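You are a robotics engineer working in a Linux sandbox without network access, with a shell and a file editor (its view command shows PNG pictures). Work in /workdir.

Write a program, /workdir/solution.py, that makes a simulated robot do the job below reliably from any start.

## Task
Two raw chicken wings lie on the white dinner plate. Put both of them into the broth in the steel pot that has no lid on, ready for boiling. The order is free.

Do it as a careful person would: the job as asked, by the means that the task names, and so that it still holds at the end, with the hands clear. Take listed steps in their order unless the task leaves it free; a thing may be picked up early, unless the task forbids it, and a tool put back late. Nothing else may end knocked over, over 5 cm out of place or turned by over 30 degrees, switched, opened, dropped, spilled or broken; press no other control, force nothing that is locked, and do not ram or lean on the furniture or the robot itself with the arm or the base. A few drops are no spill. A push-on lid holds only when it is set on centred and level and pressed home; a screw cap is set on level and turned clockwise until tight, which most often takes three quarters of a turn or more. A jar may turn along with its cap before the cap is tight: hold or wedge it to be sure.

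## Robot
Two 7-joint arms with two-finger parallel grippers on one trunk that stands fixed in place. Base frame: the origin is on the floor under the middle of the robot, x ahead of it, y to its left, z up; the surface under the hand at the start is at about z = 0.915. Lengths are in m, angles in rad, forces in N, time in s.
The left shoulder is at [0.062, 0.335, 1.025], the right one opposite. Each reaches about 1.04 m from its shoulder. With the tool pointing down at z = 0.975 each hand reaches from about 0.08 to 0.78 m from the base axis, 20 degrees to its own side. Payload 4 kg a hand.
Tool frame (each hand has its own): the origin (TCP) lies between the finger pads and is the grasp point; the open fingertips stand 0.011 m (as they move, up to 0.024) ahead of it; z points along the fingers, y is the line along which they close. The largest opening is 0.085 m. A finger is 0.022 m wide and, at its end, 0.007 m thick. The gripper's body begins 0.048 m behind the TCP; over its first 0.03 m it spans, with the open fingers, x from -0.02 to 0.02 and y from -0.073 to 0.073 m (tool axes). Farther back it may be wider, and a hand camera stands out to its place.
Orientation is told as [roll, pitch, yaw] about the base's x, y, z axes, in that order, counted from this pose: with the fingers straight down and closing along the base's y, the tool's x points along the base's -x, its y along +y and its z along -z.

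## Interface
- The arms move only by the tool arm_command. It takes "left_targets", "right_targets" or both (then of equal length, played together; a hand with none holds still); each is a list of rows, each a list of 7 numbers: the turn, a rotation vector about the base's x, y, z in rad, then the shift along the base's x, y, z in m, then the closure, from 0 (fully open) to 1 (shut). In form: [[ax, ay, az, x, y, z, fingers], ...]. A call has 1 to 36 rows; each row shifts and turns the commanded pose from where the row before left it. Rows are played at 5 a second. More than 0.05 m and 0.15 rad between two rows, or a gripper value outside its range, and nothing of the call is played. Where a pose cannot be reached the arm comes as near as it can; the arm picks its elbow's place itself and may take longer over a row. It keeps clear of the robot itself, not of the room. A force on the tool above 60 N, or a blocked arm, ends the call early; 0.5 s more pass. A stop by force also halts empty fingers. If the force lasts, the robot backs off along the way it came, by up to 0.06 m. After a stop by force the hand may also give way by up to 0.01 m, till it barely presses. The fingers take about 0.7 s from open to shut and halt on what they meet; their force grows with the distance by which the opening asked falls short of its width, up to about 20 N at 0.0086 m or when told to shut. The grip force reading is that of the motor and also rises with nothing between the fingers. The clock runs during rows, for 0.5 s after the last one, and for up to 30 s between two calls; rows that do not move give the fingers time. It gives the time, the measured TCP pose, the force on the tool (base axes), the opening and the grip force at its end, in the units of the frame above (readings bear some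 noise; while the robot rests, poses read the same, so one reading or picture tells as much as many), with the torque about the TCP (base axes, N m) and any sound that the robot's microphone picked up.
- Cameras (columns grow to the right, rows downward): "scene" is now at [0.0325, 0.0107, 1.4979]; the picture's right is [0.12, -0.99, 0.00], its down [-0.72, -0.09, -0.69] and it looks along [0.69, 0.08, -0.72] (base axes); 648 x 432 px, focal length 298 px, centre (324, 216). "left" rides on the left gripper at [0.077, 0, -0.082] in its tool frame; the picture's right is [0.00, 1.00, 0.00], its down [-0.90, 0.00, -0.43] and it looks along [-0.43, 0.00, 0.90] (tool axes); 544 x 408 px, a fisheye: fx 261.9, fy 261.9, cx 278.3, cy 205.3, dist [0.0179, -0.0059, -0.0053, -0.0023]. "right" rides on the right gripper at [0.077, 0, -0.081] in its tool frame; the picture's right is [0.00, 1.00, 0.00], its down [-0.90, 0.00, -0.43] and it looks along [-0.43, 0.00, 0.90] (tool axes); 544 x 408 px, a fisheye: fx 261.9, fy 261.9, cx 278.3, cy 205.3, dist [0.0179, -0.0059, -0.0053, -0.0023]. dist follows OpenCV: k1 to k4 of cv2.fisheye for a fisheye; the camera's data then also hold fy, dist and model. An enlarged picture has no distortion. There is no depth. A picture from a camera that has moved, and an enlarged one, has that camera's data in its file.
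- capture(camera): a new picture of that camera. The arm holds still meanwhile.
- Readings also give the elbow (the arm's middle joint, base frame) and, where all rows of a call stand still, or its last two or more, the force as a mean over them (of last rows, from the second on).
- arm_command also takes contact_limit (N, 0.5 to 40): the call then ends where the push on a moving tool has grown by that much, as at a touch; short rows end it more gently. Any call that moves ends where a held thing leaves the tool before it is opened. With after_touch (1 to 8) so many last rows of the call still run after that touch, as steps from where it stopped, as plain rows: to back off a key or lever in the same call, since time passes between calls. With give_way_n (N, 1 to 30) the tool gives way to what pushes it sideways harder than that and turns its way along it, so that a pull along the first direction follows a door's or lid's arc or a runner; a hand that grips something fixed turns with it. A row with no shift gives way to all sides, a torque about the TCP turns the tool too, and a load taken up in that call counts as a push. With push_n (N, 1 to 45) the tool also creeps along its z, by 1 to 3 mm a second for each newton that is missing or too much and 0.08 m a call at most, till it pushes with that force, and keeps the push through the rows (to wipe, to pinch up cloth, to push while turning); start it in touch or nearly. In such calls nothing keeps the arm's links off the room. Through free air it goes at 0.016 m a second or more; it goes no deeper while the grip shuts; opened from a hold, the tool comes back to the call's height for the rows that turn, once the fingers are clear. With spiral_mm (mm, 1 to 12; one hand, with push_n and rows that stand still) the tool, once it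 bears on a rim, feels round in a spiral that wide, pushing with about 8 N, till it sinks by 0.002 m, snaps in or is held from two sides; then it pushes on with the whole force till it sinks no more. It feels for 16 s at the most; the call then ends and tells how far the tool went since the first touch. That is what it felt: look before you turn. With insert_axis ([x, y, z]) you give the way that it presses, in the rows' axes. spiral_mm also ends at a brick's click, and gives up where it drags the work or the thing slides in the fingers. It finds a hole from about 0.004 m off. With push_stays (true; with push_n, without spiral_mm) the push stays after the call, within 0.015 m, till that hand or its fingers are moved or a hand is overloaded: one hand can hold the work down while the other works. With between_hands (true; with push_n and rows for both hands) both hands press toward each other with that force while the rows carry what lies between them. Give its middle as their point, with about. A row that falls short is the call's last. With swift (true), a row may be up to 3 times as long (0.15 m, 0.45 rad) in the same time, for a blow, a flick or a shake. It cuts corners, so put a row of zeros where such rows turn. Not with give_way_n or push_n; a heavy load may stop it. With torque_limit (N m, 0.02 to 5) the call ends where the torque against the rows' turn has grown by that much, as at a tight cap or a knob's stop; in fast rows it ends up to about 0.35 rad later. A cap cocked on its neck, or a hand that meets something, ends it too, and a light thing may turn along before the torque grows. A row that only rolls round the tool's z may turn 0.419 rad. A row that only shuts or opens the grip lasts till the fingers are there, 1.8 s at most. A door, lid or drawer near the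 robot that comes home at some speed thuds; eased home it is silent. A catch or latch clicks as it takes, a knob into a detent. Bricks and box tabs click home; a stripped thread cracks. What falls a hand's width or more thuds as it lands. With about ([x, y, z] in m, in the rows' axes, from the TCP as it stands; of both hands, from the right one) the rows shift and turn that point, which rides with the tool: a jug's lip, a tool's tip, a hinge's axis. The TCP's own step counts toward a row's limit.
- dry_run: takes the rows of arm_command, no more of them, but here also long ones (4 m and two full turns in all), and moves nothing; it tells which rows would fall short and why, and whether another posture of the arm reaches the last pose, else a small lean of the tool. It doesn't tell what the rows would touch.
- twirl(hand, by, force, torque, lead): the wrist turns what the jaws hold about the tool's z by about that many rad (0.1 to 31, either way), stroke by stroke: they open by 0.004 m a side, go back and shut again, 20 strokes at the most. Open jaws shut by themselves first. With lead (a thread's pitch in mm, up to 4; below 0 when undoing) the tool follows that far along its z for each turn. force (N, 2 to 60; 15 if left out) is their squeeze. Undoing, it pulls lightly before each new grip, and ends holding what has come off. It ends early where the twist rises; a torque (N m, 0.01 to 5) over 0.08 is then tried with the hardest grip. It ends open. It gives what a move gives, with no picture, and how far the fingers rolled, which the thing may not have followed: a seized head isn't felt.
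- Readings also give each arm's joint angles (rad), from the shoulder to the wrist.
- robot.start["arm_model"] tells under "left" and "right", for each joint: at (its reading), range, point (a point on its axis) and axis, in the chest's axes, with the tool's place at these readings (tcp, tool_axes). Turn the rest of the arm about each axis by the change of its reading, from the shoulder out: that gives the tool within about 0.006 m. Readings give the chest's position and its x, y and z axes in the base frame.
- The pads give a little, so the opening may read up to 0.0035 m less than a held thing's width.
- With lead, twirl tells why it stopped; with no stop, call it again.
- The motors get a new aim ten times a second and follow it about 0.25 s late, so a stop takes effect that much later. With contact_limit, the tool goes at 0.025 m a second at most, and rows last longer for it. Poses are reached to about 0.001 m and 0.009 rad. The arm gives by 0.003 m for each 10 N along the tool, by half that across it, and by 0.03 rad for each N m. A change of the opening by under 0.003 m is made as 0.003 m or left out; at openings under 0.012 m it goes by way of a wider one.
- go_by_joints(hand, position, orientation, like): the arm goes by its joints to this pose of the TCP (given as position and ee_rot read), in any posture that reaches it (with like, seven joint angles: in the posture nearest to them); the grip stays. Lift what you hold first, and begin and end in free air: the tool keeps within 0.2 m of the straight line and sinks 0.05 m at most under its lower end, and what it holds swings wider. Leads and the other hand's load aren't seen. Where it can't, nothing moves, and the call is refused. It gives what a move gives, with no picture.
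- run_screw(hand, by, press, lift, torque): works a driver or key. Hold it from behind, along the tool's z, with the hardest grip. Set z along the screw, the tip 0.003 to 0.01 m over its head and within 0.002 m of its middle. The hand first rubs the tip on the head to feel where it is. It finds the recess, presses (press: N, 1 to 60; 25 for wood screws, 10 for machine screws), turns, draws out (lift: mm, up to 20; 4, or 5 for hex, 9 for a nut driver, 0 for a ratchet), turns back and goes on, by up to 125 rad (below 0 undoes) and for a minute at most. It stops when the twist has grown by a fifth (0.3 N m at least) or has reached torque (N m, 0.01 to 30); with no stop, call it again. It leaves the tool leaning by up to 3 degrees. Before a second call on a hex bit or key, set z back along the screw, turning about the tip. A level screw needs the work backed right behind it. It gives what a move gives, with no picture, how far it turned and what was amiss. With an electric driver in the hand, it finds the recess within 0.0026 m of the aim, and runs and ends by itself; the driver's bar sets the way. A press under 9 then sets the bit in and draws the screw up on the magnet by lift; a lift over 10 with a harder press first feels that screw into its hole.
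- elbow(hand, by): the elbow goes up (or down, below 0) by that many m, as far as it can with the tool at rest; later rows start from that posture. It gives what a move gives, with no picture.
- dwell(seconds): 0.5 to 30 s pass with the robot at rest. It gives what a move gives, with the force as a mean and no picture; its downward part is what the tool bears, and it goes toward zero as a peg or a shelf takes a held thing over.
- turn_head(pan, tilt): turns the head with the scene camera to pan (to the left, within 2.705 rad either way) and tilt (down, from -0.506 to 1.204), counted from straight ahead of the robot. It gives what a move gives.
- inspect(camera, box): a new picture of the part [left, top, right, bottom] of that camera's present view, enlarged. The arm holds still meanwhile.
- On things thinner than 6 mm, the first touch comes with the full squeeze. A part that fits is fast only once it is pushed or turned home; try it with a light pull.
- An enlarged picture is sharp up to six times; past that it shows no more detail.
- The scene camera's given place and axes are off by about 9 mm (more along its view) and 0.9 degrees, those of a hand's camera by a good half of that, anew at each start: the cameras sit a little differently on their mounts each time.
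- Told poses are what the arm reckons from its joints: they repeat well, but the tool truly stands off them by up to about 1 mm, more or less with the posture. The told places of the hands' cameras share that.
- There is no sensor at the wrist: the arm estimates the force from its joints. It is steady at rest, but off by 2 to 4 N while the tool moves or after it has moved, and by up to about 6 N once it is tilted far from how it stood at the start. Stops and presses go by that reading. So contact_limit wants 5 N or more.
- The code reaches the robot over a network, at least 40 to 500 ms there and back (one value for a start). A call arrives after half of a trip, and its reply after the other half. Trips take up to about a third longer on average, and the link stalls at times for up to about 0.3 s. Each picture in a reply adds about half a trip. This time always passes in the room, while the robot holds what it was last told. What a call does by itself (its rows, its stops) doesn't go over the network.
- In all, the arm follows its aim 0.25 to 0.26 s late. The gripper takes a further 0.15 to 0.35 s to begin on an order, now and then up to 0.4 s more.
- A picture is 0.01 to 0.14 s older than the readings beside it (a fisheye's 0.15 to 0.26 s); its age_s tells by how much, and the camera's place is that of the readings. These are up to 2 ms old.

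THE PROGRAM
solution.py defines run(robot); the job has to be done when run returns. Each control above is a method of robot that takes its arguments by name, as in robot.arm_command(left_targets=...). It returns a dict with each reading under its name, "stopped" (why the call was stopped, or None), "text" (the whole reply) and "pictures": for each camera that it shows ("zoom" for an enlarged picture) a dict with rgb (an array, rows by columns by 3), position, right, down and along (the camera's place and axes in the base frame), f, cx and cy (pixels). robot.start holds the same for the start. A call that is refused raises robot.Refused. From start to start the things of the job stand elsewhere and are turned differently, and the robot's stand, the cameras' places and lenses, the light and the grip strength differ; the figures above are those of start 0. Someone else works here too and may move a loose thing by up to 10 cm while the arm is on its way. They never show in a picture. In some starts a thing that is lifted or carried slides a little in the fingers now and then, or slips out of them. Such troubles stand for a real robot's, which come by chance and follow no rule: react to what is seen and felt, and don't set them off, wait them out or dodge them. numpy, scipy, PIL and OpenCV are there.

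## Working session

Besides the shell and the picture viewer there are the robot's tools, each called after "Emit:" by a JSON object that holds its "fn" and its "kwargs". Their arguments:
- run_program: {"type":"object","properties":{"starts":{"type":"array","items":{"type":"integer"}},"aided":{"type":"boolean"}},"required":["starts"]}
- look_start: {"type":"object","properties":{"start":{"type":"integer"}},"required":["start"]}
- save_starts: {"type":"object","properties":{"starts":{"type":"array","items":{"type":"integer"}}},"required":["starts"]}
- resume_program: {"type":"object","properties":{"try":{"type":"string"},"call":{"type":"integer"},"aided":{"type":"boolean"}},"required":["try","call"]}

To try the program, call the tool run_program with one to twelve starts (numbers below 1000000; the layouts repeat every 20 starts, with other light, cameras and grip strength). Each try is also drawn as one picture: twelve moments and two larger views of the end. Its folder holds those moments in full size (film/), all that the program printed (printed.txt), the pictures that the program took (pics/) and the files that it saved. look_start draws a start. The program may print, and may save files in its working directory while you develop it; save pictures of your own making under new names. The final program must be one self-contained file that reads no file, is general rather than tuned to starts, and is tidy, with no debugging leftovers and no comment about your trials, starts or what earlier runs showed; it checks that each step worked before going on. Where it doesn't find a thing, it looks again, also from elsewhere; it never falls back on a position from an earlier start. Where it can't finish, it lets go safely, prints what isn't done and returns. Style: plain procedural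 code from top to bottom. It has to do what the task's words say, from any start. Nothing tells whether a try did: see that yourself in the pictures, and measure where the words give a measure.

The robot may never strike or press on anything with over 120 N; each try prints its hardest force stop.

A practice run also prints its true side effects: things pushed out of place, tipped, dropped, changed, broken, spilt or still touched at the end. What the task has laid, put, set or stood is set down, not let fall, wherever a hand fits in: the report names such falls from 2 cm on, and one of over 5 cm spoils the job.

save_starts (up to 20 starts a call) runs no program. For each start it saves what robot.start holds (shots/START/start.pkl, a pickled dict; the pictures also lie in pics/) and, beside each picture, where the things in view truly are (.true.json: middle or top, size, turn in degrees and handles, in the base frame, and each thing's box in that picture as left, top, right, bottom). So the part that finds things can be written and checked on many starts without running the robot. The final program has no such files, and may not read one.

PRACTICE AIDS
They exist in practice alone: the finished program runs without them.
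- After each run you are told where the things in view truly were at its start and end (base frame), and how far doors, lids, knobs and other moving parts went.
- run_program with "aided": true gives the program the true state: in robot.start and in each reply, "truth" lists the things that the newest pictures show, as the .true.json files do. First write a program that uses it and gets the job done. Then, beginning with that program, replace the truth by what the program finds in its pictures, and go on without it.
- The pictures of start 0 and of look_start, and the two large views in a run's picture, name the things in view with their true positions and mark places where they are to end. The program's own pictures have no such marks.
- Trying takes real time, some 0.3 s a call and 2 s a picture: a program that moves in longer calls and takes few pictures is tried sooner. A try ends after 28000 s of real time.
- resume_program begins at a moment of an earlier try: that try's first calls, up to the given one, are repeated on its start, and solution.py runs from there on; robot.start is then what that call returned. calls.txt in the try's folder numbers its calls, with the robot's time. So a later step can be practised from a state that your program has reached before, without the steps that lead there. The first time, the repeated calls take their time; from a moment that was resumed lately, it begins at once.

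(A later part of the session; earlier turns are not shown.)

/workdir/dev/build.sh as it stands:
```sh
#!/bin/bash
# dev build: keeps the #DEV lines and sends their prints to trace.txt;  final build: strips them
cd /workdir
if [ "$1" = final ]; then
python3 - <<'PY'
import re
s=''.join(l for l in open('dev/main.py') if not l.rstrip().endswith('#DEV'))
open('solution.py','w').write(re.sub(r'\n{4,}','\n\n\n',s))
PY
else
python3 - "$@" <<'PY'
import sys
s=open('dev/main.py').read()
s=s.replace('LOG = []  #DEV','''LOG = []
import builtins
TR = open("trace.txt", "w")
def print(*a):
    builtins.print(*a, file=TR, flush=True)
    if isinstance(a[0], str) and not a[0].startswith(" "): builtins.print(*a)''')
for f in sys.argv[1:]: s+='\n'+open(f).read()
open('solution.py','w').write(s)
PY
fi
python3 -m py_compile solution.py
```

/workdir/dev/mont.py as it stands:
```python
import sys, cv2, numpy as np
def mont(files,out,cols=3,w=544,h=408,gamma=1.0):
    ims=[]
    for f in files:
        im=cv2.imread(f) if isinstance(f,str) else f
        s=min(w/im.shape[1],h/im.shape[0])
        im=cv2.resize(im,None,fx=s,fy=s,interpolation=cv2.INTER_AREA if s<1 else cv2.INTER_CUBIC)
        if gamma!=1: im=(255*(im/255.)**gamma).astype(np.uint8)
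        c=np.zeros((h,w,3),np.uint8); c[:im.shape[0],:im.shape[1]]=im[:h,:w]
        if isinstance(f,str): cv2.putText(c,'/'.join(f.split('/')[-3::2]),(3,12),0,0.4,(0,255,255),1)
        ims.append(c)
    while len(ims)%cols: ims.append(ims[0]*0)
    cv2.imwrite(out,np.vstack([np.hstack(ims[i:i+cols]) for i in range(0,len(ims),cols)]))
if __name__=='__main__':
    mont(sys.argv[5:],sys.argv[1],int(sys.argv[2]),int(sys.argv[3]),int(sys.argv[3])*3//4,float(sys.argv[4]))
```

```bash
cd /workdir && sed -n 420,900p dev/main.py
```

```text
    Near the pot the hand leans away from it, but only so that both fingertips stay low."""
    best = None
    for merit, middle, heading, width, opening in grips_on(wing, others):
        if best and merit < best["merit"]:
            break
        merit -= sum(0.8 for xy, yaw in rig["failed_grips"]
                     if norm(xy - middle) < 0.012 and abs(np.sin(yaw - heading)) < 0.3)
        outward = bearing(rig["hand"], middle)
        to_pot = toward(middle, rig["pot"])
        along = unit(heading) * np.sign(unit(heading) @ to_pot)
        for half_turn in (0, np.pi):
            yaw = outward + (heading + half_turn - outward) % (2 * np.pi)
            if abs(yaw - outward - np.pi) > 2.5:
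                continue
            toward_camera = (wing.mean(0) - middle) @ -unit(yaw)
            upright = merit - 0.05 * abs(yaw - pose_now(rig)[3]) + 10 * min(toward_camera, 0)
            for lean in (0 * to_pot, 0.2 * to_pot, 0.4 * along):
                if best and upright - 2 * norm(lean) < best["merit"]:
                    break
                pose = lowered(rig, reaching(rig, middle, WING_Z + 0.01, yaw, lean), opening, width)
                if room_beside_pot(rig, pose) > 0.005 and to_base(pose, HAND_POINTS)[:, 2].min() > PLATE_Z + 0.004:
                    outline = (wing[::21] - middle) @ np.array([-unit(yaw), unit(yaw + np.pi / 2)]).T
                    outline = outline[norm(outline) < 0.075]
                    best = {"merit": upright - 2 * norm(lean), "pose": pose, "width": width, "opening": opening,
                            "outline": np.c_[outline, np.full(len(outline), 0.008)]}
    if best: print("   grasp", round(best["merit"], 2), best["pose"].round(3), best["width"], best["opening"])  #DEV
    return best


def plan_press(rig, wing, shift):
    """A pose with the shut fingertips on a wing's trailing side that leans clear of the pot, or None."""
    way = shift[:2] / norm(shift)
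    along, across = ((wing - wing.mean(0)) @ [way, way[::-1] * [1, -1]]).T
    awkward = (norm(wing - rig["pot"]) < 0.155) | (abs(norm(wing - rig["plate"]) - 0.115) < 0.025)
    spot = wing[np.argmin(along + 3 * abs(across) + awkward)] + 0.008 * way
    low = np.r_[spot, support_height(rig, spot) + 0.012]
    for lean in np.arange(10) * 0.1:
        for turn in (0, -0.8, -1.6):
            yaw = bearing(rig["hand"], spot) + np.pi + turn * SIDE[rig["hand"]]
            pose = reaching(rig, spot, low[2], yaw, lean * toward(spot, rig["pot"]))
            pose[:3] += low - to_base(pose, fingertips(0).mean(0))
            if min(room_beside_pot(rig, pose + change) for change in (0, [0, 0, 0.04, 0, 0, 0], shift)) > 0.005:
                return pose
    return None


def shift_to_open(picture, rig, wing):
    """A level shift that gives a wing more room. On the plate it leads into the well. Elsewhere it
    leads away from the pot, from all light things and from the robot's side, where the counter ends."""
    place = wing.mean(0)
    if on_plate(rig, place):
        return 0.03 * toward(place, rig["plate"] + 0.03 * toward(rig["pot"], rig["plate"]))
    pitch, half = 0.005, 50
    rgb, xy, seen = top_view(picture, place, half * pitch, WING_Z, pitch)
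    taken = ndimage.binary_opening(seen & (rgb[..., 2] > 0.65 * rig["white"][2]))
    taken |= (norm(xy - rig["pot"]) < POT_HANDLE_R) | (norm(xy - rig["plate"]) < PLATE_R)
    taken |= xy[..., 0] < rig["plate"][0] - PLATE_R
    room = ndimage.distance_transform_edt(~taken) - ndimage.distance_transform_edt(taken)
    ways = unit(np.arange(24) * np.pi / 12).T
    cells = np.round(half + ways[:, None] * np.arange(4, 21, 4)[:, None]).astype(int)
    return 0.08 * ways[room[cells[..., 0], cells[..., 1]].sum(1).argmax()]


def plan_set_down(rig, grasp, avoid):
    """Poses that lead down to a free spot on the pot's floor with the hand clear of the wall."""
    pot = rig["pot"]
    outward = bearing(rig["hand"], pot)
    ahead, aside = unit(outward), unit(outward + np.pi / 2)
    steps = np.arange(-70, 71) * 0.002
    floor = np.dstack(np.meshgrid(steps, steps, indexing="ij"))
    if len(rig["in_pot"]):
        taken = np.zeros(floor.shape[:2], bool)
        taken[tuple(np.round(rig["in_pot"] / 0.002).astype(int).T + 70)] = True
        layouts = [taken]
    else:
        layouts = [(abs(floor @ ahead) < 0.06) & (side * floor @ aside > 0.005) for side in (1, -1)]
    offsets = floor[44:97:2, 44:97:2].reshape(-1, 2)
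    load = np.r_[grasp["outline"], fingertips(grasp["width"] + 0.004)]
    best_merit, best = -np.inf, None
    for taken in layouts:
        free = (ndimage.distance_transform_edt(~taken) - ndimage.distance_transform_edt(taken)) * 0.002
        for twist in np.radians([0, 20, -20, 40, -40, 65, -65, 90, -90]):
            for tilt in (0.0, 0.15, -0.15, 0.28, -0.28):
                lean = 0.15 * ahead + tilt * aside
                way = [reaching(rig, pot, z, outward + np.pi + twist, lean) for z in (1.14, 1.06, 1.0, 0.945)]
                points = np.concatenate([to_base(pose, HAND_POINTS) for pose in way])
                points = points[points[:, 2] < POT_RIM_Z + 0.015, :2] - pot
                hand_room = POT_INNER_R - norm(offsets[:, None] + points).max(1)
                spots = offsets[:, None] + to_base(way[-1], load)[:, :2] - pot
                wall_room = POT_INNER_R - norm(spots).max(1)
                cells = np.clip(np.round(spots / 0.002).astype(int) + 70, 0, 140)
                gap = free[cells[..., 0], cells[..., 1]].min(1)
                merit = (np.minimum(gap, 0.010) + 1.5 * np.minimum(hand_room, 0.016) + 0.1 * hand_room
                         + np.minimum(wall_room, 0.012) - 0.005 * abs(twist) - 0.005 * abs(tilt))
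                for spot in avoid:
                    merit -= 0.01 * (norm(offsets + pot - spot) < 0.015)
                merit[(hand_room < 0.009) | (wall_room < 0.004)] = -np.inf
                k = merit.argmax()
                if merit[k] > best_merit:
                    best_merit, best = merit[k], [pose + np.r_[offsets[k], 0, 0, 0, 0] for pose in way]
                    info = (offsets[k], round(twist, 2), tilt, "gap", gap[k].round(3), "hand", hand_room[k].round(3), "wall", wall_room[k].round(3))  #DEV
    if best: print("   set down", *info)  #DEV
    return best


# ---------------------------------------------------------------- steps of the job

def survey(robot, rig):
    """Find plate and pot with the head camera, turning the head if need be. Tells whether it did."""
    for hand in SIDE:
        park(robot, rig, hand)
    for pan, tilt in ((0.0, 0.78), (0.25, 0.7), (-0.25, 0.7), (0.0, 0.95), (0.55, 0.8), (-0.55, 0.8)):
        robot.turn_head(pan=pan, tilt=tilt)
        picture = robot.capture(camera="scene")["pictures"]["scene"]
        plate = find_plate(picture, (0.55, 0.0), 0.65, 0.003)
        pot = None if plate is None else find_pot(picture, (0.55, 0.0), 0.65, 0.003, plate[1])
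        if pot is not None:
            rig.update(plate=plate[0], pot=pot)
            return True
    return False


def look_from(robot, rig, place, z, yaw=None):
    """A picture of a place with the hand camera nearly above it."""
    yaw = bearing(rig["hand"], place) + np.pi if yaw is None else yaw
    travel(robot, rig, reaching(rig, place + 0.04 * unit(yaw), z, yaw))
    return hand_picture(robot, rig)


def look_at_plate(robot, rig):
    for z in (1.15, 1.22):
        picture = look_from(robot, rig, rig["plate"], z)
        plate = find_plate(picture, rig["plate"], 0.3, 0.002)
        if plate:
            rig["plate"], rig["white"] = plate
            return picture
    return None


def calibrate(robot, rig):
    """Hold the open fingers before the plate to learn how the hand camera really sits."""
    for z, turn in ((1.05, 0.0), (1.03, 0.6), (1.04, -0.6)):
        if look_at_plate(robot, rig) is None:
            continue
        yaw = bearing(rig["hand"], rig["plate"]) + np.pi + turn
        travel(robot, rig, reaching(rig, rig["plate"] - 0.05 * unit(yaw), z, yaw))
        error, fit = fit_camera_error(hand_picture(robot, rig), pose_now(rig), grip_reading(rig)[0])
        if fit > 0.55:
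            rig["camera_error"] = error
            return


def look_at_pot(robot, rig):
    """Hover over the pot and find its rim, following it if it has been moved."""
    for z in (TRAVEL_Z, TRAVEL_Z, TRAVEL_Z + 0.03, TRAVEL_Z + 0.03):
        loaded = holding(rig)
        outward = unit(bearing(rig["hand"], rig["pot"]))
        arrived = travel(robot, rig, reaching(rig, rig["pot"] - 0.035 * outward, z, lean=0.35 * outward))
        if loaded and not holding(rig):
            return None
        picture = hand_picture(robot, rig)
        pot = find_pot(picture, rig["pot"], 0.3, 0.0015, (2 if loaded else 1.3) * rig["white"])
        if pot is not None:
            moved, rig["pot"] = norm(pot - rig["pot"]), pot
            if arrived and moved < 0.03:
                return picture
    return None


def wings_at_plate(robot, rig):
    picture = look_at_plate(robot, rig)
    return [] if picture is None else find_wings(picture, rig, rig["plate"], 0.2)


def wings_on_the_way(robot, rig):
    """Look for a wing that has been moved off the plate or has fallen between plate and pot."""
    between = (rig["plate"] + rig["pot"]) / 2
    aside = toward(rig["plate"], rig["pot"])[::-1] * [-1, 1]
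    for place in (between, between + 0.15 * aside, between - 0.15 * aside):
        wings = find_wings(look_from(robot, rig, place, TRAVEL_Z), rig, place, 0.25)
        if wings:
            return wings
    return []


def nearest_wing(picture, rig, place):
    """The wing nearest to a place and the other ones in view."""
    wings = find_wings(picture, rig, place, 0.2)
    wings.sort(key=lambda wing: norm(wing.mean(0) - place))
    return (wings[0], wings[1:]) if wings else (None, [])


def still_there(wing, later, spot):
    """Whether the part of a wing round a spot is covered by its outline in a later picture."""
    part = wing[norm(wing - spot) < 0.025][::10]
    return later is not None and np.mean(norm(part[:, None] - later[::5]).min(1) < 0.004) > 0.75


def lower_to(robot, rig, goal):
    """Go down gently and ease off at a touch. Tells whether the fingers got low enough to grip."""
    if not move(robot, rig, [goal], 0.005, contact_limit=6):
        move(robot, rig, [pose_now(rig) + [0, 0, 0.004, 0, 0, 0]])
    return pose_now(rig)[2] < goal[2] + 0.014


def draw_off_wall(robot, rig, grasp):
    """Where the plate's wall keeps the fingers high, slide the wing inward and reach deeper round it."""
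    here, opening = pose_now(rig), min(grasp["opening"], grasp["width"] + 0.006)
    inward = np.r_[toward(here, rig["plate"]), 0, 0, 0, 0]
    options = [lowered(rig, here + shift * inward, opening, grasp["width"]) for shift in np.arange(9) * 0.005]
    deep = min(options, key=lambda pose: pose[2] + 0.1 * norm(pose[:2] - here[:2]))
    if deep[2] < here[2] - 0.005:
        set_fingers(robot, rig, 0.85 * grasp["width"])
        move(robot, rig, [np.r_[deep[:2], here[2:]]], 0.005)
        set_fingers(robot, rig, opening)
        lower_to(robot, rig, deep)


def slide(robot, rig, wing, shift):
    """Press the shut fingertips lightly on a wing and draw it along."""
    shift = np.r_[shift, 0, 0, 0, 0]
    pose = plan_press(rig, wing, shift)
    if pose is None:
        return
    above = pose + [0, 0, 0.04, 0, 0, 0]
    rig["opening"] = 0.0
    if travel(robot, rig, above + 0.05 * backward(pose)) and move(robot, rig, [above], 0.02):
        move(robot, rig, [pose], 0.005, contact_limit=6)
        here = pose_now(rig)
        move(robot, rig, [here] * 3 + [here + shift], 0.006, push_n=5, insert_axis=[0, 0, -1])
        move(robot, rig, [pose_now(rig) + 0.10 * backward(pose)], 0.02)


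def look_at_wing(robot, rig, wing):
    """Take a close picture of a wing, from above with the hand turned for the grip or past the pot's
    rim, and follow it if it has been moved. Gives the picture, the wing and the other wings."""
    for _ in range(3):
        place = wing.mean(0)
        if norm(place - rig["pot"]) > 0.27:
            grasp = plan_grasp(rig, wing, [])
            picture = look_from(robot, rig, place, 1.07, grasp["pose"][3] if grasp else None)
        else:
            to_pot = toward(place, rig["pot"])
            travel(robot, rig, reaching(rig, place - 0.11 * to_pot, 1.10, lean=0.35 * to_pot))
            picture = hand_picture(robot, rig)
        plate = find_plate(picture, rig["plate"], 0.3, 0.002)
        if plate:
            rig["plate"] = plate[0]
        wing, others = nearest_wing(picture, rig, place)
        if wing is None or norm(wing.mean(0) - place) < 0.035:
            break
    return picture, wing, others


def plate_came_along(robot, rig):
    """Whether the plate no longer lies level in its place after a wing was lifted from its rim."""
    plate = find_plate(hand_picture(robot, rig), rig["plate"], 0.3, 0.002)
    return plate is None or norm(plate[0] - rig["plate"]) > 0.012


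def pick_up(robot, rig, wing):
    """Look closely at a wing, pinch it and lift it a little. Gives the grasp, or None.
    A wing that has no room for that is slid into the open instead."""
    picture, wing, others = look_at_wing(robot, rig, wing)
    if wing is None:
        return None
    grasp = None if under_rim(rig, wing) else plan_grasp(rig, wing, others)
    if grasp is None:
        print("   slide", wing.mean(0).round(3), shift_to_open(picture, rig, wing).round(3))  #DEV
        slide(robot, rig, wing, shift_to_open(picture, rig, wing))
        return None
    goal, back = grasp["pose"], backward(grasp["pose"])
    on_rim = on_plate(rig, wing.mean(0)) and norm(wing - rig["plate"]).max() > PLATE_R - 0.01
    rig["opening"] = grasp["opening"]
    if not (travel(robot, rig, goal + 0.10 * back) and move(robot, rig, [goal + 0.065 * back], 0.02)):
        return None
    if not still_there(wing, nearest_wing(hand_picture(robot, rig), rig, wing.mean(0))[0], goal[:2]):
        move(robot, rig, [goal + 0.10 * back])
        return None
    if lower_to(robot, rig, goal):
        if in_well(rig, goal):
            draw_off_wall(robot, rig, grasp)
        set_fingers(robot, rig, 0.8 * grasp["width"])
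        squeeze(robot, rig)
        for lift in (0.025, 0.075):
            if holding(rig) and squeeze(robot, rig):
                move(robot, rig, [pose_now(rig) + lift * back], lift / 4)
        if holding(rig) and squeeze(robot, rig):
            if not (on_rim and plate_came_along(robot, rig)):
                return grasp
            move(robot, rig, [goal + 0.004 * back], 0.01)
        set_fingers(robot, rig, grasp["opening"])
    rig["failed_grips"].append((goal[:2], goal[3]))
    move(robot, rig, [goal + 0.10 * back], 0.02)
    return None


def lay_in_pot(robot, rig, grasp):
    """Carry the wing to the pot, lower it until it rests on the floor, let go and come out."""
    avoid = []
    for attempt in range(4):
        if look_at_pot(robot, rig) is None or not squeeze(robot, rig):
            return
        way = plan_set_down(rig, grasp, avoid)
        if way is None:
            return
        top = reaching(rig, way[0][:2], TRAVEL_Z - 0.02, way[0][3], way[0][4:])
        if not move(robot, rig, [top, way[0]], 0.025):
            continue
        pot = find_pot(hand_picture(robot, rig), rig["pot"], 0.3, 0.0015, 2 * rig["white"])
        if pot is not None and norm(pot - rig["pot"]) > 0.007:
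            move(robot, rig, [top])
            continue
        if move(robot, rig, way[1:3], 0.01, contact_limit=8):
            move(robot, rig, [way[3] - [0, 0, 0.005, 0, 0, 0]], 0.005, contact_limit=6)
        if holding(rig) and pose_now(rig)[2] < POT_FLOOR_Z + (0.045 if attempt < 2 else 0.07):
            set_fingers(robot, rig, grasp["width"] + 0.008)
        avoid.append(way[3][:2])
        move(robot, rig, [pose for pose in way[::-1] if pose[2] > pose_now(rig)[2] + 0.02] + [top], 0.015)
        if not holding(rig):
            return


def put_back(robot, rig, place):
    """Set the wing that is in the hand down at a place on the plate or the counter."""
    if travel(robot, rig, reaching(rig, place, 1.04)) and holding(rig):
        move(robot, rig, [reaching(rig, place, support_height(rig, place) + 0.024)], 0.005, contact_limit=6)
        set_fingers(robot, rig, grip_reading(rig)[0] + 0.025)
        move(robot, rig, [reaching(rig, place, 1.04)], 0.02)


def next_wing(rig, wings):
    """Wings in the plate's well go first, and of these the more spread one, which needs more room."""
    return max(wings, key=lambda wing: (in_well(rig, wing.mean(0)), min(cv2.minAreaRect(np.float32(wing))[1])))


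def do_job(robot, rig):
    """Gives None when both wings lie in the broth, else what is left undone."""
    if not survey(robot, rig):
        return "the plate and the open pot were not found, no wing was moved"
    hand = rig["hand"] = "left" if rig["pot"][1] > -0.03 else "right"
    rig["state"] = robot.go_by_joints(hand=hand, position=[0.34, 0.36 * SIDE[hand], 1.22],
                                      orientation=[0, 0, np.pi], like=ELBOW_UP)
    calibrate(robot, rig)
    if rig["white"] is None:
        return "the hand camera did not find the plate, no wing was moved"
    count, pot_seen = 0, False
    for _ in range(MOST_ROUNDS):
        rig["opening"] = FULL_OPENING
        if not pot_seen:
            picture = look_at_pot(robot, rig)
            if picture is None:
                survey(robot, rig)
                continue
            rig["in_pot"], count = find_wings_in_pot(picture, rig["pot"])
        wings = wings_at_plate(robot, rig)
        if count >= 2 and not any(on_plate(rig, wing.mean(0)) for wing in wings):
            return None
        wings = wings or wings_on_the_way(robot, rig)
        grasp = pick_up(robot, rig, next_wing(rig, wings)) if wings else None
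        pot_seen = bool(wings)
        if grasp is None:
            continue
        # A grip taken on the plate's rim is shallow: such a wing is set down in the well and gripped anew.
        shallow = grasp["pose"][2] > WING_Z + 0.012 and not in_well(rig, grasp["pose"])
        if not shallow:
            lay_in_pot(robot, rig, grasp)
            pot_seen = False
        if holding(rig):
            put_back(robot, rig, rig["plate"] if shallow else grasp["pose"][:2])
    return f"only {count} of the two wings could be seen in the broth"


def note(rig, what):  #DEV
    s, h = rig["state"], rig["hand"]  #DEV
    extra = [k for k in s if not k.startswith(("left_", "right_", "chest", "head", "left joints", "right joints", "t", "stopped", "pictures"))]  #DEV
    print(s["t"], what, pose_now(rig).round(3), s[h + "_force"], round(rig["opening"], 4), *grip_reading(rig), (s["stopped"] or "")[:110], [(k, s[k]) for k in extra] or "")  #DEV


def run(robot):
    rig = {"state": robot.start, "hand": None, "opening": FULL_OPENING, "camera_error": np.zeros(4),
           "white": None, "failed_grips": []}
    try:
        undone = do_job(robot, rig)
    except robot.Refused as refusal:
        undone = f"the robot refused a call ({refusal})"
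    try:
        if rig["hand"]:
            if holding(rig):
                put_back(robot, rig, rig["plate"])
            travel(robot, rig, reaching(rig, (0.38, 0.33 * SIDE[rig["hand"]]), TRAVEL_Z))
    except robot.Refused as refusal:
        print(f"The hand could not be taken clear ({refusal}).")
    pickle.dump(LOG, open("log.pkl", "wb"))  #DEV
    print(f"Not done: {undone}." if undone else "Both wings lie in the broth.")
```

```bash
cd /workdir && dev/build.sh final && grep -c DEV solution.py; wc -l solution.py; python3 -m pyflakes solution.py 2>&1 | head; cat dev/t_drop.py; cat dev/t_move.py; cat dev/summ.py
```

```text
0
792 solution.py
python3.13: No module named pyflakes
import os
_rng = np.random.default_rng(int.from_bytes(os.urandom(4), "little"))
_look, _todo = look_at_pot, {"n": 0}
def look_at_pot(robot, rig):
    if holding(rig) and _todo.get("last") != len(rig["in_pot"]) > -1 and _todo["n"] < 2 and (_todo["n"] == 0 or len(rig["in_pot"])):
        _todo["n"] += 1
        t = _rng.uniform(0.2, 0.58)
        here = pose_now(rig)
        outward = unit(bearing(rig["hand"], rig["pot"]))
        goal = reaching(rig, rig["pot"] - 0.035 * outward, TRAVEL_Z, lean=0.35 * outward)
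        top = reaching(rig, here[:2], TRAVEL_Z, here[3])
        move(robot, rig, [top, top + t * (goal - top)])
        print("TEST drop at", round(t, 2), pose_now(rig)[:3].round(3))
        o = rig["opening"]
        set_fingers(robot, rig, 0.08)
        set_fingers(robot, rig, o)
        return None
    return _look(robot, rig)
import os
_rng2 = np.random.default_rng(int.from_bytes(os.urandom(4), "little"))
def _off(): return _rng2.uniform(0.05, 0.10) * unit(_rng2.uniform(0, 6.28))
_lay, _pick, _survey, _left = lay_in_pot, pick_up, survey, {"pick": 2}
def lay_in_pot(robot, rig, grasp):
    d = _off(); rig["pot"] = rig["pot"] + d; print("TEST pot off", d.round(2))
    return _lay(robot, rig, grasp)
def pick_up(robot, rig, wing):
    if _left["pick"]:
        _left["pick"] -= 1
        d = _off(); rig["plate"] = rig["plate"] + d; wing = wing + d; print("TEST plate off", d.round(2))
    return _pick(robot, rig, wing)
def survey(robot, rig):
    ok = _survey(robot, rig)
    rig["plate"] = rig["plate"] + _off(); rig["pot"] = rig["pot"] + _off() * [1, 0.5]
    print("TEST survey off", rig["plate"].round(2), rig["pot"].round(2))
    return ok
import sys,re,glob
for d in sorted(glob.glob(f'runs/{sys.argv[1]}_start*'),key=lambda d:int(d.split('start')[1])):
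    T=open(d+'/trace.txt').read().splitlines()
    ev=[];prev=None
    for l in T:
        m=re.match(r'([\d.]+) (move|fingers) \[(.*?)\] \[(.*?)\] ([\d.]+) ([\d.]+) ([-\d.]+)(.*)',l)
        if m:
            t,k,p,f,ask,o,g,rest=m.groups(); p=[float(v) for v in p.split()]; o=float(o); g=float(g)
            if 'left the tool' in rest: ev.append(f'SLIP t{t} {p[:3]}')
            elif k=='move' and prev and prev[0]>0.005 and prev[1]>5 and (abs(prev[0]-o)>0.001 or prev[1]-g>2.6): ev.append(f'slide t{t} z{p[2]} {prev}->{o,g}')
            if 'heard' in rest: ev.append('heard'+rest.split('heard')[1][:20])
            if 'changed by' in rest: ev.append(f'touch{p[2]}')
            elif 'stopped' in rest and 'left the' not in rest: ev.append(rest[:60])
            prev=(o,g)
        elif l.startswith('   grasp'):
            g=re.findall(r'[-\d.]+',l); e=f'g({g[1]},{g[2]})'
            if not(ev and ev[-1].startswith('g(')): ev.append(e)
            else: ev[-1]+=f'>({g[1]},{g[2]})'
        elif l.startswith('   in pot'): ev.append('pot'+str(re.findall(r'\), (\d+)\)',l)).replace("'",''))
        elif l.startswith(('TEST','   slide')): ev.append(re.sub(' +',' ',l))
    print(d[5:],T[-2].split()[0],' '.join(ev),T[-1][:8])
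```

Emit:
{"fn": "run_program", "kwargs": {"starts": [200,201,202,203,204,205,206,207,208,209,210,211]}}

```text
start 200: the program ran to its end; ended at 118 s after 63 calls; force stops 0; side effects: none; picture: runs/023_start200/film.png
truly, at the start (base frame, m): chicken wing middle [0.414, -0.02, 0.938]; stock pot middle [0.68, 0.133, 1.003], turned -90.0 degrees; chicken wing middle [0.317, -0.022, 0.936]; foam meat tray middle [0.623, -0.181, 0.938], turned -97.0 degrees; soaked meat pad middle [0.622, -0.183, 0.922], its own corners [[0.566, -0.041, 0.921], [0.529, -0.297, 0.921], [0.669, -0.32, 0.928], [0.708, -0.068, 0.925]], 100% lying open; dinner plate middle [0.36, -0.02, 0.927], turned -90.0 degrees; tongs middle [0.656, -0.545, 0.93], turned 0.0 degrees; salt canister lid middle [0.789, 0.427, 1.06], turned -28.0 degrees; top pantry drawers pan drawer middle [0.447, -0.08, 0.782], slid to 0.0 (shut 0.0, open 0.475)
truly, at the end (base frame, m): stock pot middle [0.68, 0.133, 1.003], turned -90.0 degrees; salt canister lid middle [0.789, 0.427, 1.06], turned -28.0 degrees; dinner plate middle [0.36, -0.02, 0.927], turned -90.0 degrees; tongs middle [0.656, -0.545, 0.93], turned 0.0 degrees
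truly, parts that move: top pantry drawers pan drawer slides from 0 (shut) to 475 (open) mm: 0 at the start, 0 to 0 on the way, 0 at the end; left rear knob turns from 180 (shut) to 0 (open) degrees: 180 at the start, 180 to 180 on the way, 180 at the end; left front knob turns from 180 (shut) to 0 (open) degrees: 180 at the start, 180 to 180 on the way, 180 at the end; middle pantry drawers pan drawer slides from 0 (shut) to 475 (open) mm: 0 at the start, 0 to 0 on the way, 0 at the end; timer start button slides from 0 (shut) to 4 (open) mm: -0 at the start, -0 to -0 on the way, -0 at the end
Both wings lie in the broth.

start 201: the program ran to its end; ended at 126 s after 63 calls; force stops 0; side effects: none; picture: runs/023_start201/film.png
truly, at the start (base frame, m): chicken wing middle [0.414, -0.12, 0.938]; stock pot middle [0.68, 0.033, 1.003], turned -90.0 degrees; chicken wing middle [0.317, -0.122, 0.936]; dinner plate middle [0.36, -0.12, 0.927], turned -90.0 degrees; salt canister lid middle [0.789, 0.327, 1.06], turned -28.0 degrees; trivet middle [0.62, 0.64, 0.924], turned -90.0 degrees; red salt canister middle [0.789, 0.327, 0.989], turned -28.0 degrees
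truly, at the end (base frame, m): stock pot middle [0.68, 0.033, 1.003], turned -90.0 degrees; dinner plate middle [0.36, -0.12, 0.927], turned -90.0 degrees; foam meat tray middle [0.623, -0.281, 0.938], turned -97.0 degrees; soaked meat pad middle [0.622, -0.283, 0.922], its own corners [[0.566, -0.141, 0.921], [0.529, -0.397, 0.921], [0.669, -0.42, 0.928], [0.708, -0.168, 0.925]], 100% lying open; salt canister lid middle [0.789, 0.327, 1.06], turned -28.0 degrees
truly, parts that move: top pantry drawers pan drawer slides from 0 (shut) to 475 (open) mm: 0 at the start, 0 to 0 on the way, 0 at the end; left rear knob turns from 180 (shut) to 0 (open) degrees: 180 at the start, 180 to 180 on the way, 180 at the end; left front knob turns from 180 (shut) to 0 (open) degrees: 180 at the start, 180 to 180 on the way, 180 at the end; middle pantry drawers pan drawer slides from 0 (shut) to 475 (open) mm: 0 at the start, 0 to 0 on the way, 0 at the end; timer start button slides from 0 (shut) to 4 (open) mm: -0 at the start, -0 to -0 on the way, -0 at the end
Both wings lie in the broth.

start 202: the program ran to its end; ended at 119 s after 63 calls; force stops 0; side effects: none; picture: runs/023_start202/film.png
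truly, at the start (base frame, m): chicken wing middle [0.414, -0.07, 0.938]; stock pot middle [0.68, 0.083, 1.003], turned -90.0 degrees; chicken wing middle [0.317, -0.072, 0.936]; dinner plate middle [0.36, -0.07, 0.927], turned -90.0 degrees; foam meat tray middle [0.623, -0.231, 0.938], turned -97.0 degrees; soaked meat pad middle [0.622, -0.233, 0.922], its own corners [[0.566, -0.091, 0.921], [0.529, -0.347, 0.921], [0.669, -0.37, 0.928], [0.708, -0.118, 0.925]], 100% lying open; top pantry drawers pan drawer middle [0.447, -0.13, 0.782], slid to 0.0 (shut 0.0, open 0.475); salt canister lid middle [0.789, 0.377, 1.06], turned -28.0 degrees; tongs middle [0.656, -0.595, 0.93], turned 0.0 degrees; red salt canister middle [0.789, 0.377, 0.989], turned -28.0 degrees
truly, at the end (base frame, m): stock pot middle [0.68, 0.083, 1.003], turned -90.0 degrees; salt canister lid middle [0.789, 0.377, 1.06], turned -28.0 degrees; foam meat tray middle [0.623, -0.231, 0.938], turned -97.0 degrees; soaked meat pad middle [0.622, -0.233, 0.922], its own corners [[0.566, -0.091, 0.921], [0.529, -0.347, 0.921], [0.669, -0.37, 0.928], [0.708, -0.118, 0.925]], 100% lying open; dinner plate middle [0.36, -0.07, 0.927], turned -90.0 degrees
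truly, parts that move: top pantry drawers pan drawer slides from 0 (shut) to 475 (open) mm: 0 at the start, 0 to 0 on the way, 0 at the end; left rear knob turns from 180 (shut) to 0 (open) degrees: 180 at the start, 180 to 180 on the way, 180 at the end; left front knob turns from 180 (shut) to 0 (open) degrees: 180 at the start, 180 to 180 on the way, 180 at the end; middle pantry drawers pan drawer slides from 0 (shut) to 475 (open) mm: 0 at the start, 0 to 0 on the way, 0 at the end; timer start button slides from 0 (shut) to 4 (open) mm: -0 at the start, -0 to -0 on the way, -0 at the end
Both wings lie in the broth.

start 203: the program ran to its end; ended at 123 s after 68 calls; force stops 0; side effects: none; picture: runs/023_start203/film.png
truly, at the start (base frame, m): chicken wing middle [0.414, -0.02, 0.938]; stock pot middle [0.68, 0.133, 1.003], turned -90.0 degrees; chicken wing middle [0.317, -0.022, 0.936]; foam meat tray middle [0.623, -0.181, 0.938], turned -97.0 degrees; soaked meat pad middle [0.622, -0.183, 0.922], its own corners [[0.566, -0.041, 0.921], [0.529, -0.297, 0.921], [0.669, -0.32, 0.928], [0.708, -0.068, 0.925]], 100% lying open; dinner plate middle [0.36, -0.02, 0.927], turned -90.0 degrees; tongs middle [0.656, -0.545, 0.93], turned 0.0 degrees; salt canister lid middle [0.789, 0.427, 1.06], turned -28.0 degrees; top pantry drawers pan drawer middle [0.447, -0.08, 0.782], slid to 0.0 (shut 0.0, open 0.475)
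truly, at the end (base frame, m): stock pot middle [0.68, 0.133, 1.003], turned -90.0 degrees; salt canister lid middle [0.789, 0.427, 1.06], turned -28.0 degrees; dinner plate middle [0.36, -0.02, 0.927], turned -90.0 degrees; tongs middle [0.656, -0.545, 0.93], turned 0.0 degrees
truly, parts that move: top pantry drawers pan drawer slides from 0 (shut) to 475 (open) mm: 0 at the start, 0 to 0 on the way, 0 at the end; left rear knob turns from 180 (shut) to 0 (open) degrees: 180 at the start, 180 to 180 on the way, 180 at the end; left front knob turns from 180 (shut) to 0 (open) degrees: 180 at the start, 180 to 180 on the way, 180 at the end; middle pantry drawers pan drawer slides from 0 (shut) to 475 (open) mm: 0 at the start, 0 to 0 on the way, 0 at the end; timer start button slides from 0 (shut) to 4 (open) mm: -0 at the start, -0 to -0 on the way, -0 at the end
Both wings lie in the broth.

start 204: the program ran to its end; ended at 118 s after 63 calls; force stops 0; side effects: none; picture: runs/023_start204/film.png
truly, at the start (base frame, m): chicken wing middle [0.414, -0.12, 0.938]; stock pot middle [0.68, 0.033, 1.003], turned -90.0 degrees; chicken wing middle [0.317, -0.122, 0.936]; dinner plate middle [0.36, -0.12, 0.927], turned -90.0 degrees; salt canister lid middle [0.789, 0.327, 1.06], turned -28.0 degrees; trivet middle [0.62, 0.64, 0.924], turned -90.0 degrees; red salt canister middle [0.789, 0.327, 0.989], turned -28.0 degrees
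truly, at the end (base frame, m): stock pot middle [0.68, 0.033, 1.003], turned -90.0 degrees; dinner plate middle [0.36, -0.12, 0.927], turned -90.0 degrees; foam meat tray middle [0.623, -0.281, 0.938], turned -97.0 degrees; soaked meat pad middle [0.622, -0.283, 0.922], its own corners [[0.566, -0.141, 0.921], [0.529, -0.397, 0.921], [0.669, -0.42, 0.928], [0.708, -0.168, 0.925]], 100% lying open; salt canister lid middle [0.789, 0.327, 1.06], turned -28.0 degrees
truly, parts that move: top pantry drawers pan drawer slides from 0 (shut) to 475 (open) mm: 0 at the start, 0 to 0 on the way, 0 at the end; left rear knob turns from 180 (shut) to 0 (open) degrees: 180 at the start, 180 to 180 on the way, 180 at the end; left front knob turns from 180 (shut) to 0 (open) degrees: 180 at the start, 180 to 180 on the way, 180 at the end; middle pantry drawers pan drawer slides from 0 (shut) to 475 (open) mm: 0 at the start, 0 to 0 on the way, 0 at the end; timer start button slides from 0 (shut) to 4 (open) mm: -0 at the start, -0 to -0 on the way, -0 at the end
Both wings lie in the broth.

start 205: the program ran to its end; ended at 131 s after 64 calls; force stops 0; side effects: none; picture: runs/023_start205/film.png
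truly, at the start (base frame, m): chicken wing middle [0.414, -0.07, 0.938]; stock pot middle [0.68, 0.083, 1.003], turned -90.0 degrees; chicken wing middle [0.317, -0.072, 0.936]; dinner plate middle [0.36, -0.07, 0.927], turned -90.0 degrees; foam meat tray middle [0.623, -0.231, 0.938], turned -97.0 degrees; soaked meat pad middle [0.622, -0.233, 0.922], its own corners [[0.566, -0.091, 0.921], [0.529, -0.347, 0.921], [0.669, -0.37, 0.928], [0.708, -0.118, 0.925]], 100% lying open; top pantry drawers pan drawer middle [0.447, -0.13, 0.782], slid to 0.0 (shut 0.0, open 0.475); salt canister lid middle [0.789, 0.377, 1.06], turned -28.0 degrees; tongs middle [0.656, -0.595, 0.93], turned 0.0 degrees; red salt canister middle [0.789, 0.377, 0.989], turned -28.0 degrees
truly, at the end (base frame, m): stock pot middle [0.68, 0.083, 1.003], turned -90.0 degrees; salt canister lid middle [0.789, 0.377, 1.06], turned -28.0 degrees; foam meat tray middle [0.623, -0.231, 0.938], turned -97.0 degrees; soaked meat pad middle [0.622, -0.233, 0.922], its own corners [[0.566, -0.091, 0.921], [0.529, -0.347, 0.921], [0.669, -0.37, 0.928], [0.708, -0.118, 0.925]], 100% lying open; dinner plate middle [0.36, -0.07, 0.927], turned -90.0 degrees
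truly, parts that move: top pantry drawers pan drawer slides from 0 (shut) to 475 (open) mm: 0 at the start, 0 to 0 on the way, 0 at the end; left rear knob turns from 180 (shut) to 0 (open) degrees: 180 at the start, 180 to 180 on the way, 180 at the end; left front knob turns from 180 (shut) to 0 (open) degrees: 180 at the start, 180 to 180 on the way, 180 at the end; timer start button slides from 0 (shut) to 4 (open) mm: -0 at the start, -0 to -0 on the way, -0 at the end; middle pantry drawers pan drawer slides from 0 (shut) to 475 (open) mm: 0 at the start, 0 to 0 on the way, 0 at the end
Both wings lie in the broth.

start 206: the program ran to its end; ended at 117 s after 63 calls; force stops 0; side effects: none; picture: runs/023_start206/film.png
truly, at the start (base frame, m): chicken wing middle [0.414, -0.02, 0.938]; stock pot middle [0.68, 0.133, 1.003], turned -90.0 degrees; chicken wing middle [0.317, -0.022, 0.936]; foam meat tray middle [0.623, -0.181, 0.938], turned -97.0 degrees; soaked meat pad middle [0.622, -0.183, 0.922], its own corners [[0.566, -0.041, 0.921], [0.529, -0.297, 0.921], [0.669, -0.32, 0.928], [0.708, -0.068, 0.925]], 100% lying open; dinner plate middle [0.36, -0.02, 0.927], turned -90.0 degrees; tongs middle [0.656, -0.545, 0.93], turned 0.0 degrees; top pantry drawers pan drawer middle [0.447, -0.08, 0.782], slid to 0.0 (shut 0.0, open 0.475)
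truly, at the end (base frame, m): stock pot middle [0.68, 0.133, 1.003], turned -90.0 degrees; salt canister lid middle [0.789, 0.427, 1.06], turned -28.0 degrees; dinner plate middle [0.36, -0.02, 0.927], turned -90.0 degrees; tongs middle [0.656, -0.545, 0.93], turned 0.0 degrees
truly, parts that move: top pantry drawers pan drawer slides from 0 (shut) to 475 (open) mm: 0 at the start, 0 to 0 on the way, 0 at the end; left rear knob turns from 180 (shut) to 0 (open) degrees: 180 at the start, 180 to 180 on the way, 180 at the end; left front knob turns from 180 (shut) to 0 (open) degrees: 180 at the start, 180 to 180 on the way, 180 at the end; middle pantry drawers pan drawer slides from 0 (shut) to 475 (open) mm: 0 at the start, 0 to 0 on the way, 0 at the end; timer start button slides from 0 (shut) to 4 (open) mm: -0 at the start, -0 to -0 on the way, -0 at the end
Both wings lie in the broth.

start 207: the program ran to its end; ended at 134 s after 63 calls; force stops 0; side effects: none; picture: runs/023_start207/film.png
truly, at the start (base frame, m): chicken wing middle [0.414, -0.12, 0.938]; stock pot middle [0.68, 0.033, 1.003], turned -90.0 degrees; chicken wing middle [0.317, -0.122, 0.936]; salt canister lid middle [0.789, 0.327, 1.06], turned -28.0 degrees; red salt canister middle [0.789, 0.327, 0.989], turned -28.0 degrees; dinner plate middle [0.36, -0.12, 0.927], turned -90.0 degrees; trivet middle [0.62, 0.64, 0.924], turned -90.0 degrees; blue ceramic salt pig middle [0.895, 0.341, 0.996], turned -90.0 degrees
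truly, at the end (base frame, m): stock pot middle [0.68, 0.033, 1.003], turned -90.0 degrees; dinner plate middle [0.36, -0.12, 0.927], turned -90.0 degrees; foam meat tray middle [0.623, -0.281, 0.938], turned -97.0 degrees; soaked meat pad middle [0.622, -0.283, 0.922], its own corners [[0.566, -0.141, 0.921], [0.529, -0.397, 0.921], [0.669, -0.42, 0.928], [0.708, -0.168, 0.925]], 100% lying open; salt canister lid middle [0.789, 0.327, 1.06], turned -28.0 degrees
truly, parts that move: top pantry drawers pan drawer slides from 0 (shut) to 475 (open) mm: 0 at the start, 0 to 0 on the way, 0 at the end; left rear knob turns from 180 (shut) to 0 (open) degrees: 180 at the start, 180 to 180 on the way, 180 at the end; left front knob turns from 180 (shut) to 0 (open) degrees: 180 at the start, 180 to 180 on the way, 180 at the end; middle pantry drawers pan drawer slides from 0 (shut) to 475 (open) mm: 0 at the start, 0 to 0 on the way, 0 at the end; timer start button slides from 0 (shut) to 4 (open) mm: -0 at the start, -0 to -0 on the way, -0 at the end
Both wings lie in the broth.

start 208: the program ran to its end; ended at 141 s after 63 calls; force stops 0; side effects: none; picture: runs/023_start208/film.png
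truly, at the start (base frame, m): chicken wing middle [0.414, -0.07, 0.938]; stock pot middle [0.68, 0.083, 1.003], turned -90.0 degrees; chicken wing middle [0.317, -0.072, 0.936]; dinner plate middle [0.36, -0.07, 0.927], turned -90.0 degrees; salt canister lid middle [0.789, 0.377, 1.06], turned -28.0 degrees; red salt canister middle [0.789, 0.377, 0.989], turned -28.0 degrees
truly, at the end (base frame, m): stock pot middle [0.68, 0.083, 1.003], turned -90.0 degrees; salt canister lid middle [0.789, 0.377, 1.06], turned -28.0 degrees; foam meat tray middle [0.623, -0.231, 0.938], turned -97.0 degrees; soaked meat pad middle [0.622, -0.233, 0.922], its own corners [[0.566, -0.091, 0.921], [0.529, -0.347, 0.921], [0.669, -0.37, 0.928], [0.708, -0.118, 0.925]], 100% lying open; dinner plate middle [0.36, -0.07, 0.927], turned -90.0 degrees
truly, parts that move: top pantry drawers pan drawer slides from 0 (shut) to 475 (open) mm: 0 at the start, 0 to 0 on the way, 0 at the end; left rear knob turns from 180 (shut) to 0 (open) degrees: 180 at the start, 180 to 180 on the way, 180 at the end; left front knob turns from 180 (shut) to 0 (open) degrees: 180 at the start, 180 to 180 on the way, 180 at the end; middle pantry drawers pan drawer slides from 0 (shut) to 475 (open) mm: 0 at the start, 0 to 0 on the way, 0 at the end; timer start button slides from 0 (shut) to 4 (open) mm: -0 at the start, -0 to -0 on the way, -0 at the end
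Both wings lie in the broth.

start 209: the program ran to its end; ended at 115 s after 63 calls; force stops 0; side effects: none; picture: runs/023_start209/film.png
truly, at the start (base frame, m): chicken wing middle [0.414, -0.02, 0.938]; stock pot middle [0.68, 0.133, 1.003], turned -90.0 degrees; chicken wing middle [0.317, -0.022, 0.936]; foam meat tray middle [0.623, -0.181, 0.938], turned -97.0 degrees; soaked meat pad middle [0.622, -0.183, 0.922], its own corners [[0.566, -0.041, 0.921], [0.529, -0.297, 0.921], [0.669, -0.32, 0.928], [0.708, -0.068, 0.925]], 100% lying open; dinner plate middle [0.36, -0.02, 0.927], turned -90.0 degrees; tongs middle [0.656, -0.545, 0.93], turned 0.0 degrees; salt canister lid middle [0.789, 0.427, 1.06], turned -28.0 degrees; top pantry drawers pan drawer middle [0.447, -0.08, 0.782], slid to 0.0 (shut 0.0, open 0.475)
truly, at the end (base frame, m): stock pot middle [0.68, 0.133, 1.003], turned -90.0 degrees; salt canister lid middle [0.789, 0.427, 1.06], turned -28.0 degrees; dinner plate middle [0.36, -0.02, 0.927], turned -90.0 degrees; tongs middle [0.656, -0.545, 0.93], turned 0.0 degrees
truly, parts that move: top pantry drawers pan drawer slides from 0 (shut) to 475 (open) mm: 0 at the start, 0 to 0 on the way, 0 at the end; left rear knob turns from 180 (shut) to 0 (open) degrees: 180 at the start, 180 to 180 on the way, 180 at the end; left front knob turns from 180 (shut) to 0 (open) degrees: 180 at the start, 180 to 180 on the way, 180 at the end; middle pantry drawers pan drawer slides from 0 (shut) to 475 (open) mm: 0 at the start, 0 to 0 on the way, 0 at the end; timer start button slides from 0 (shut) to 4 (open) mm: -0 at the start, -0 to -0 on the way, -0 at the end
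Both wings lie in the broth.

start 210: the program ran to its end; ended at 141 s after 63 calls; force stops 0; side effects: none; picture: runs/023_start210/film.png
truly, at the start (base frame, m): chicken wing middle [0.414, -0.12, 0.938]; stock pot middle [0.68, 0.033, 1.003], turned -90.0 degrees; chicken wing middle [0.317, -0.122, 0.936]; dinner plate middle [0.36, -0.12, 0.927], turned -90.0 degrees; salt canister lid middle [0.789, 0.327, 1.06], turned -28.0 degrees; trivet middle [0.62, 0.64, 0.924], turned -90.0 degrees; red salt canister middle [0.789, 0.327, 0.989], turned -28.0 degrees
truly, at the end (base frame, m): stock pot middle [0.68, 0.033, 1.003], turned -90.0 degrees; dinner plate middle [0.36, -0.12, 0.927], turned -90.0 degrees; foam meat tray middle [0.623, -0.281, 0.938], turned -97.0 degrees; soaked meat pad middle [0.622, -0.283, 0.922], its own corners [[0.566, -0.141, 0.921], [0.529, -0.397, 0.921], [0.669, -0.42, 0.928], [0.708, -0.168, 0.925]], 100% lying open; salt canister lid middle [0.789, 0.327, 1.06], turned -28.0 degrees
truly, parts that move: top pantry drawers pan drawer slides from 0 (shut) to 475 (open) mm: 0 at the start, 0 to 0 on the way, 0 at the end; left rear knob turns from 180 (shut) to 0 (open) degrees: 180 at the start, 180 to 180 on the way, 180 at the end; left front knob turns from 180 (shut) to 0 (open) degrees: 180 at the start, 180 to 180 on the way, 180 at the end; middle pantry drawers pan drawer slides from 0 (shut) to 475 (open) mm: 0 at the start, 0 to 0 on the way, 0 at the end; timer start button slides from 0 (shut) to 4 (open) mm: -0 at the start, -0 to -0 on the way, -0 at the end
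Both wings lie in the broth.

start 211: the program ran to its end; ended at 116 s after 63 calls; force stops 0; side effects: none; picture: runs/023_start211/film.png
truly, at the start (base frame, m): chicken wing middle [0.414, -0.07, 0.938]; stock pot middle [0.68, 0.083, 1.003], turned -90.0 degrees; chicken wing middle [0.317, -0.072, 0.936]; salt canister lid middle [0.789, 0.377, 1.06], turned -28.0 degrees; red salt canister middle [0.789, 0.377, 0.989], turned -28.0 degrees; dinner plate middle [0.36, -0.07, 0.927], turned -90.0 degrees; trivet middle [0.62, 0.69, 0.924], turned -90.0 degrees; blue ceramic salt pig middle [0.895, 0.391, 0.996], turned -90.0 degrees
truly, at the end (base frame, m): stock pot middle [0.68, 0.083, 1.003], turned -90.0 degrees; salt canister lid middle [0.789, 0.377, 1.06], turned -28.0 degrees; foam meat tray middle [0.623, -0.231, 0.938], turned -97.0 degrees; soaked meat pad middle [0.622, -0.233, 0.922], its own corners [[0.566, -0.091, 0.921], [0.529, -0.347, 0.921], [0.669, -0.37, 0.928], [0.708, -0.118, 0.925]], 100% lying open; dinner plate middle [0.36, -0.07, 0.927], turned -90.0 degrees
truly, parts that move: top pantry drawers pan drawer slides from 0 (shut) to 475 (open) mm: 0 at the start, 0 to 0 on the way, 0 at the end; left rear knob turns from 180 (shut) to 0 (open) degrees: 180 at the start, 180 to 180 on the way, 180 at the end; left front knob turns from 180 (shut) to 0 (open) degrees: 180 at the start, 180 to 180 on the way, 180 at the end; middle pantry drawers pan drawer slides from 0 (shut) to 475 (open) mm: 0 at the start, 0 to 0 on the way, 0 at the end; timer start button slides from 0 (shut) to 4 (open) mm: -0 at the start, -0 to -0 on the way, -0 at the end
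Both wings lie in the broth.
```

```bash
cd /workdir && ls runs/023_start200 runs/023_start200/pics runs/023_start200/film; cat dev/last.py; cat runs/023_start203/calls.txt | cut -c1-150
```

```text
runs/023_start200:
calls.txt
film
film.png
pics
printed.txt
solution.py

runs/023_start200/film:
00_0s.png
01_13s.png
02_26s.png
03_31s.png
04_42s.png
05_55s.png
06_65s.png
07_77s.png
08_89s.png
09_95s.png
10_112s.png
11_118s.png

runs/023_start200/pics:
000_left.json
000_left.png
000_right.json
000_right.png
000_scene.json
000_scene.png
004_scene.json
004_scene.png
008_left.json
008_left.png
011_left.json
011_left.png
013_left.json
013_left.png
016_left.json
016_left.png
018_left.json
018_left.png
022_left.json
022_left.png
031_left.json
031_left.png
034_left.json
034_left.png
043_left.json
043_left.png
045_left.json
045_left.png
048_left.json
048_left.png
051_left.json
051_left.png
067_left.json
067_left.png
069_left.json
069_left.png
077_left.json
077_left.png
079_left.json
079_left.png
import pickle,sys,numpy as np,cv2
sys.path.insert(0,'dev')
from mont import mont
from geo import gam
L=pickle.load(open(sys.argv[1]+'/log.pkl','rb'))
ims=[]
for i in map(int,sys.argv[2:]):
    im=gam(L[i][0]['rgb'][...,::-1].copy(),0.7); cv2.putText(im,f'{i} {L[i][2].round(2)}',(3,14),0,0.5,(0,255,255),1); ims.append(im)
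mont(ims,'dev/o.png',3,544,408)
1 1.4 s arm_command
2 2.8 s arm_command
3 4.0 s turn_head
4 4.0 s capture
5 13.0 s go_by_joints
6 16.5 s arm_command
7 16.6 s capture
8 18.1 s arm_command
9 18.2 s capture
10 23.2 s arm_command
11 23.3 s capture
12 26.1 s arm_command
13 26.1 s capture
14 28.4 s arm_command
15 28.5 s capture
16 30.1 s arm_command
17 31.1 s arm_command
18 31.2 s capture
19 34.6 s arm_command
20 35.8 s arm_command
21 36.8 s arm_command
22 38.4 s arm_command
23 39.8 s arm_command
24 43.8 s arm_command
25 44.0 s capture
26 46.3 s arm_command
27 46.4 s capture
28 47.5 s arm_command
29 48.7 s arm_command
30 48.8 s capture
31 51.3 s arm_command
32 51.4 s capture
33 57.7 s arm_command
34 60.8 s arm_command
35 62.2 s arm_command
36 66.4 s arm_command
37 67.6 s arm_command
38 67.7 s capture
39 71.2 s arm_command
40 71.3 s capture
41 73.3 s arm_command
42 73.4 s capture
43 75.7 s arm_command
44 76.7 s arm_command
45 76.8 s capture
46 80.2 s arm_command
47 81.8 s arm_command
48 83.2 s arm_command
49 84.4 s arm_command
50 85.6 s arm_command
51 87.0 s arm_command
52 88.9 s arm_command
53 90.5 s arm_command
54 91.9 s arm_command
55 96.3 s arm_command
56 96.4 s capture
57 98.3 s arm_command
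58 100.2 s arm_command
59 100.3 s capture
60 106.7 s arm_command
61 109.6 s arm_command
62 111.8 s arm_command
63 116.1 s arm_command
64 117.4 s arm_command
65 117.5 s capture
66 120.4 s arm_command
67 120.5 s capture
68 123.2 s arm_command
```

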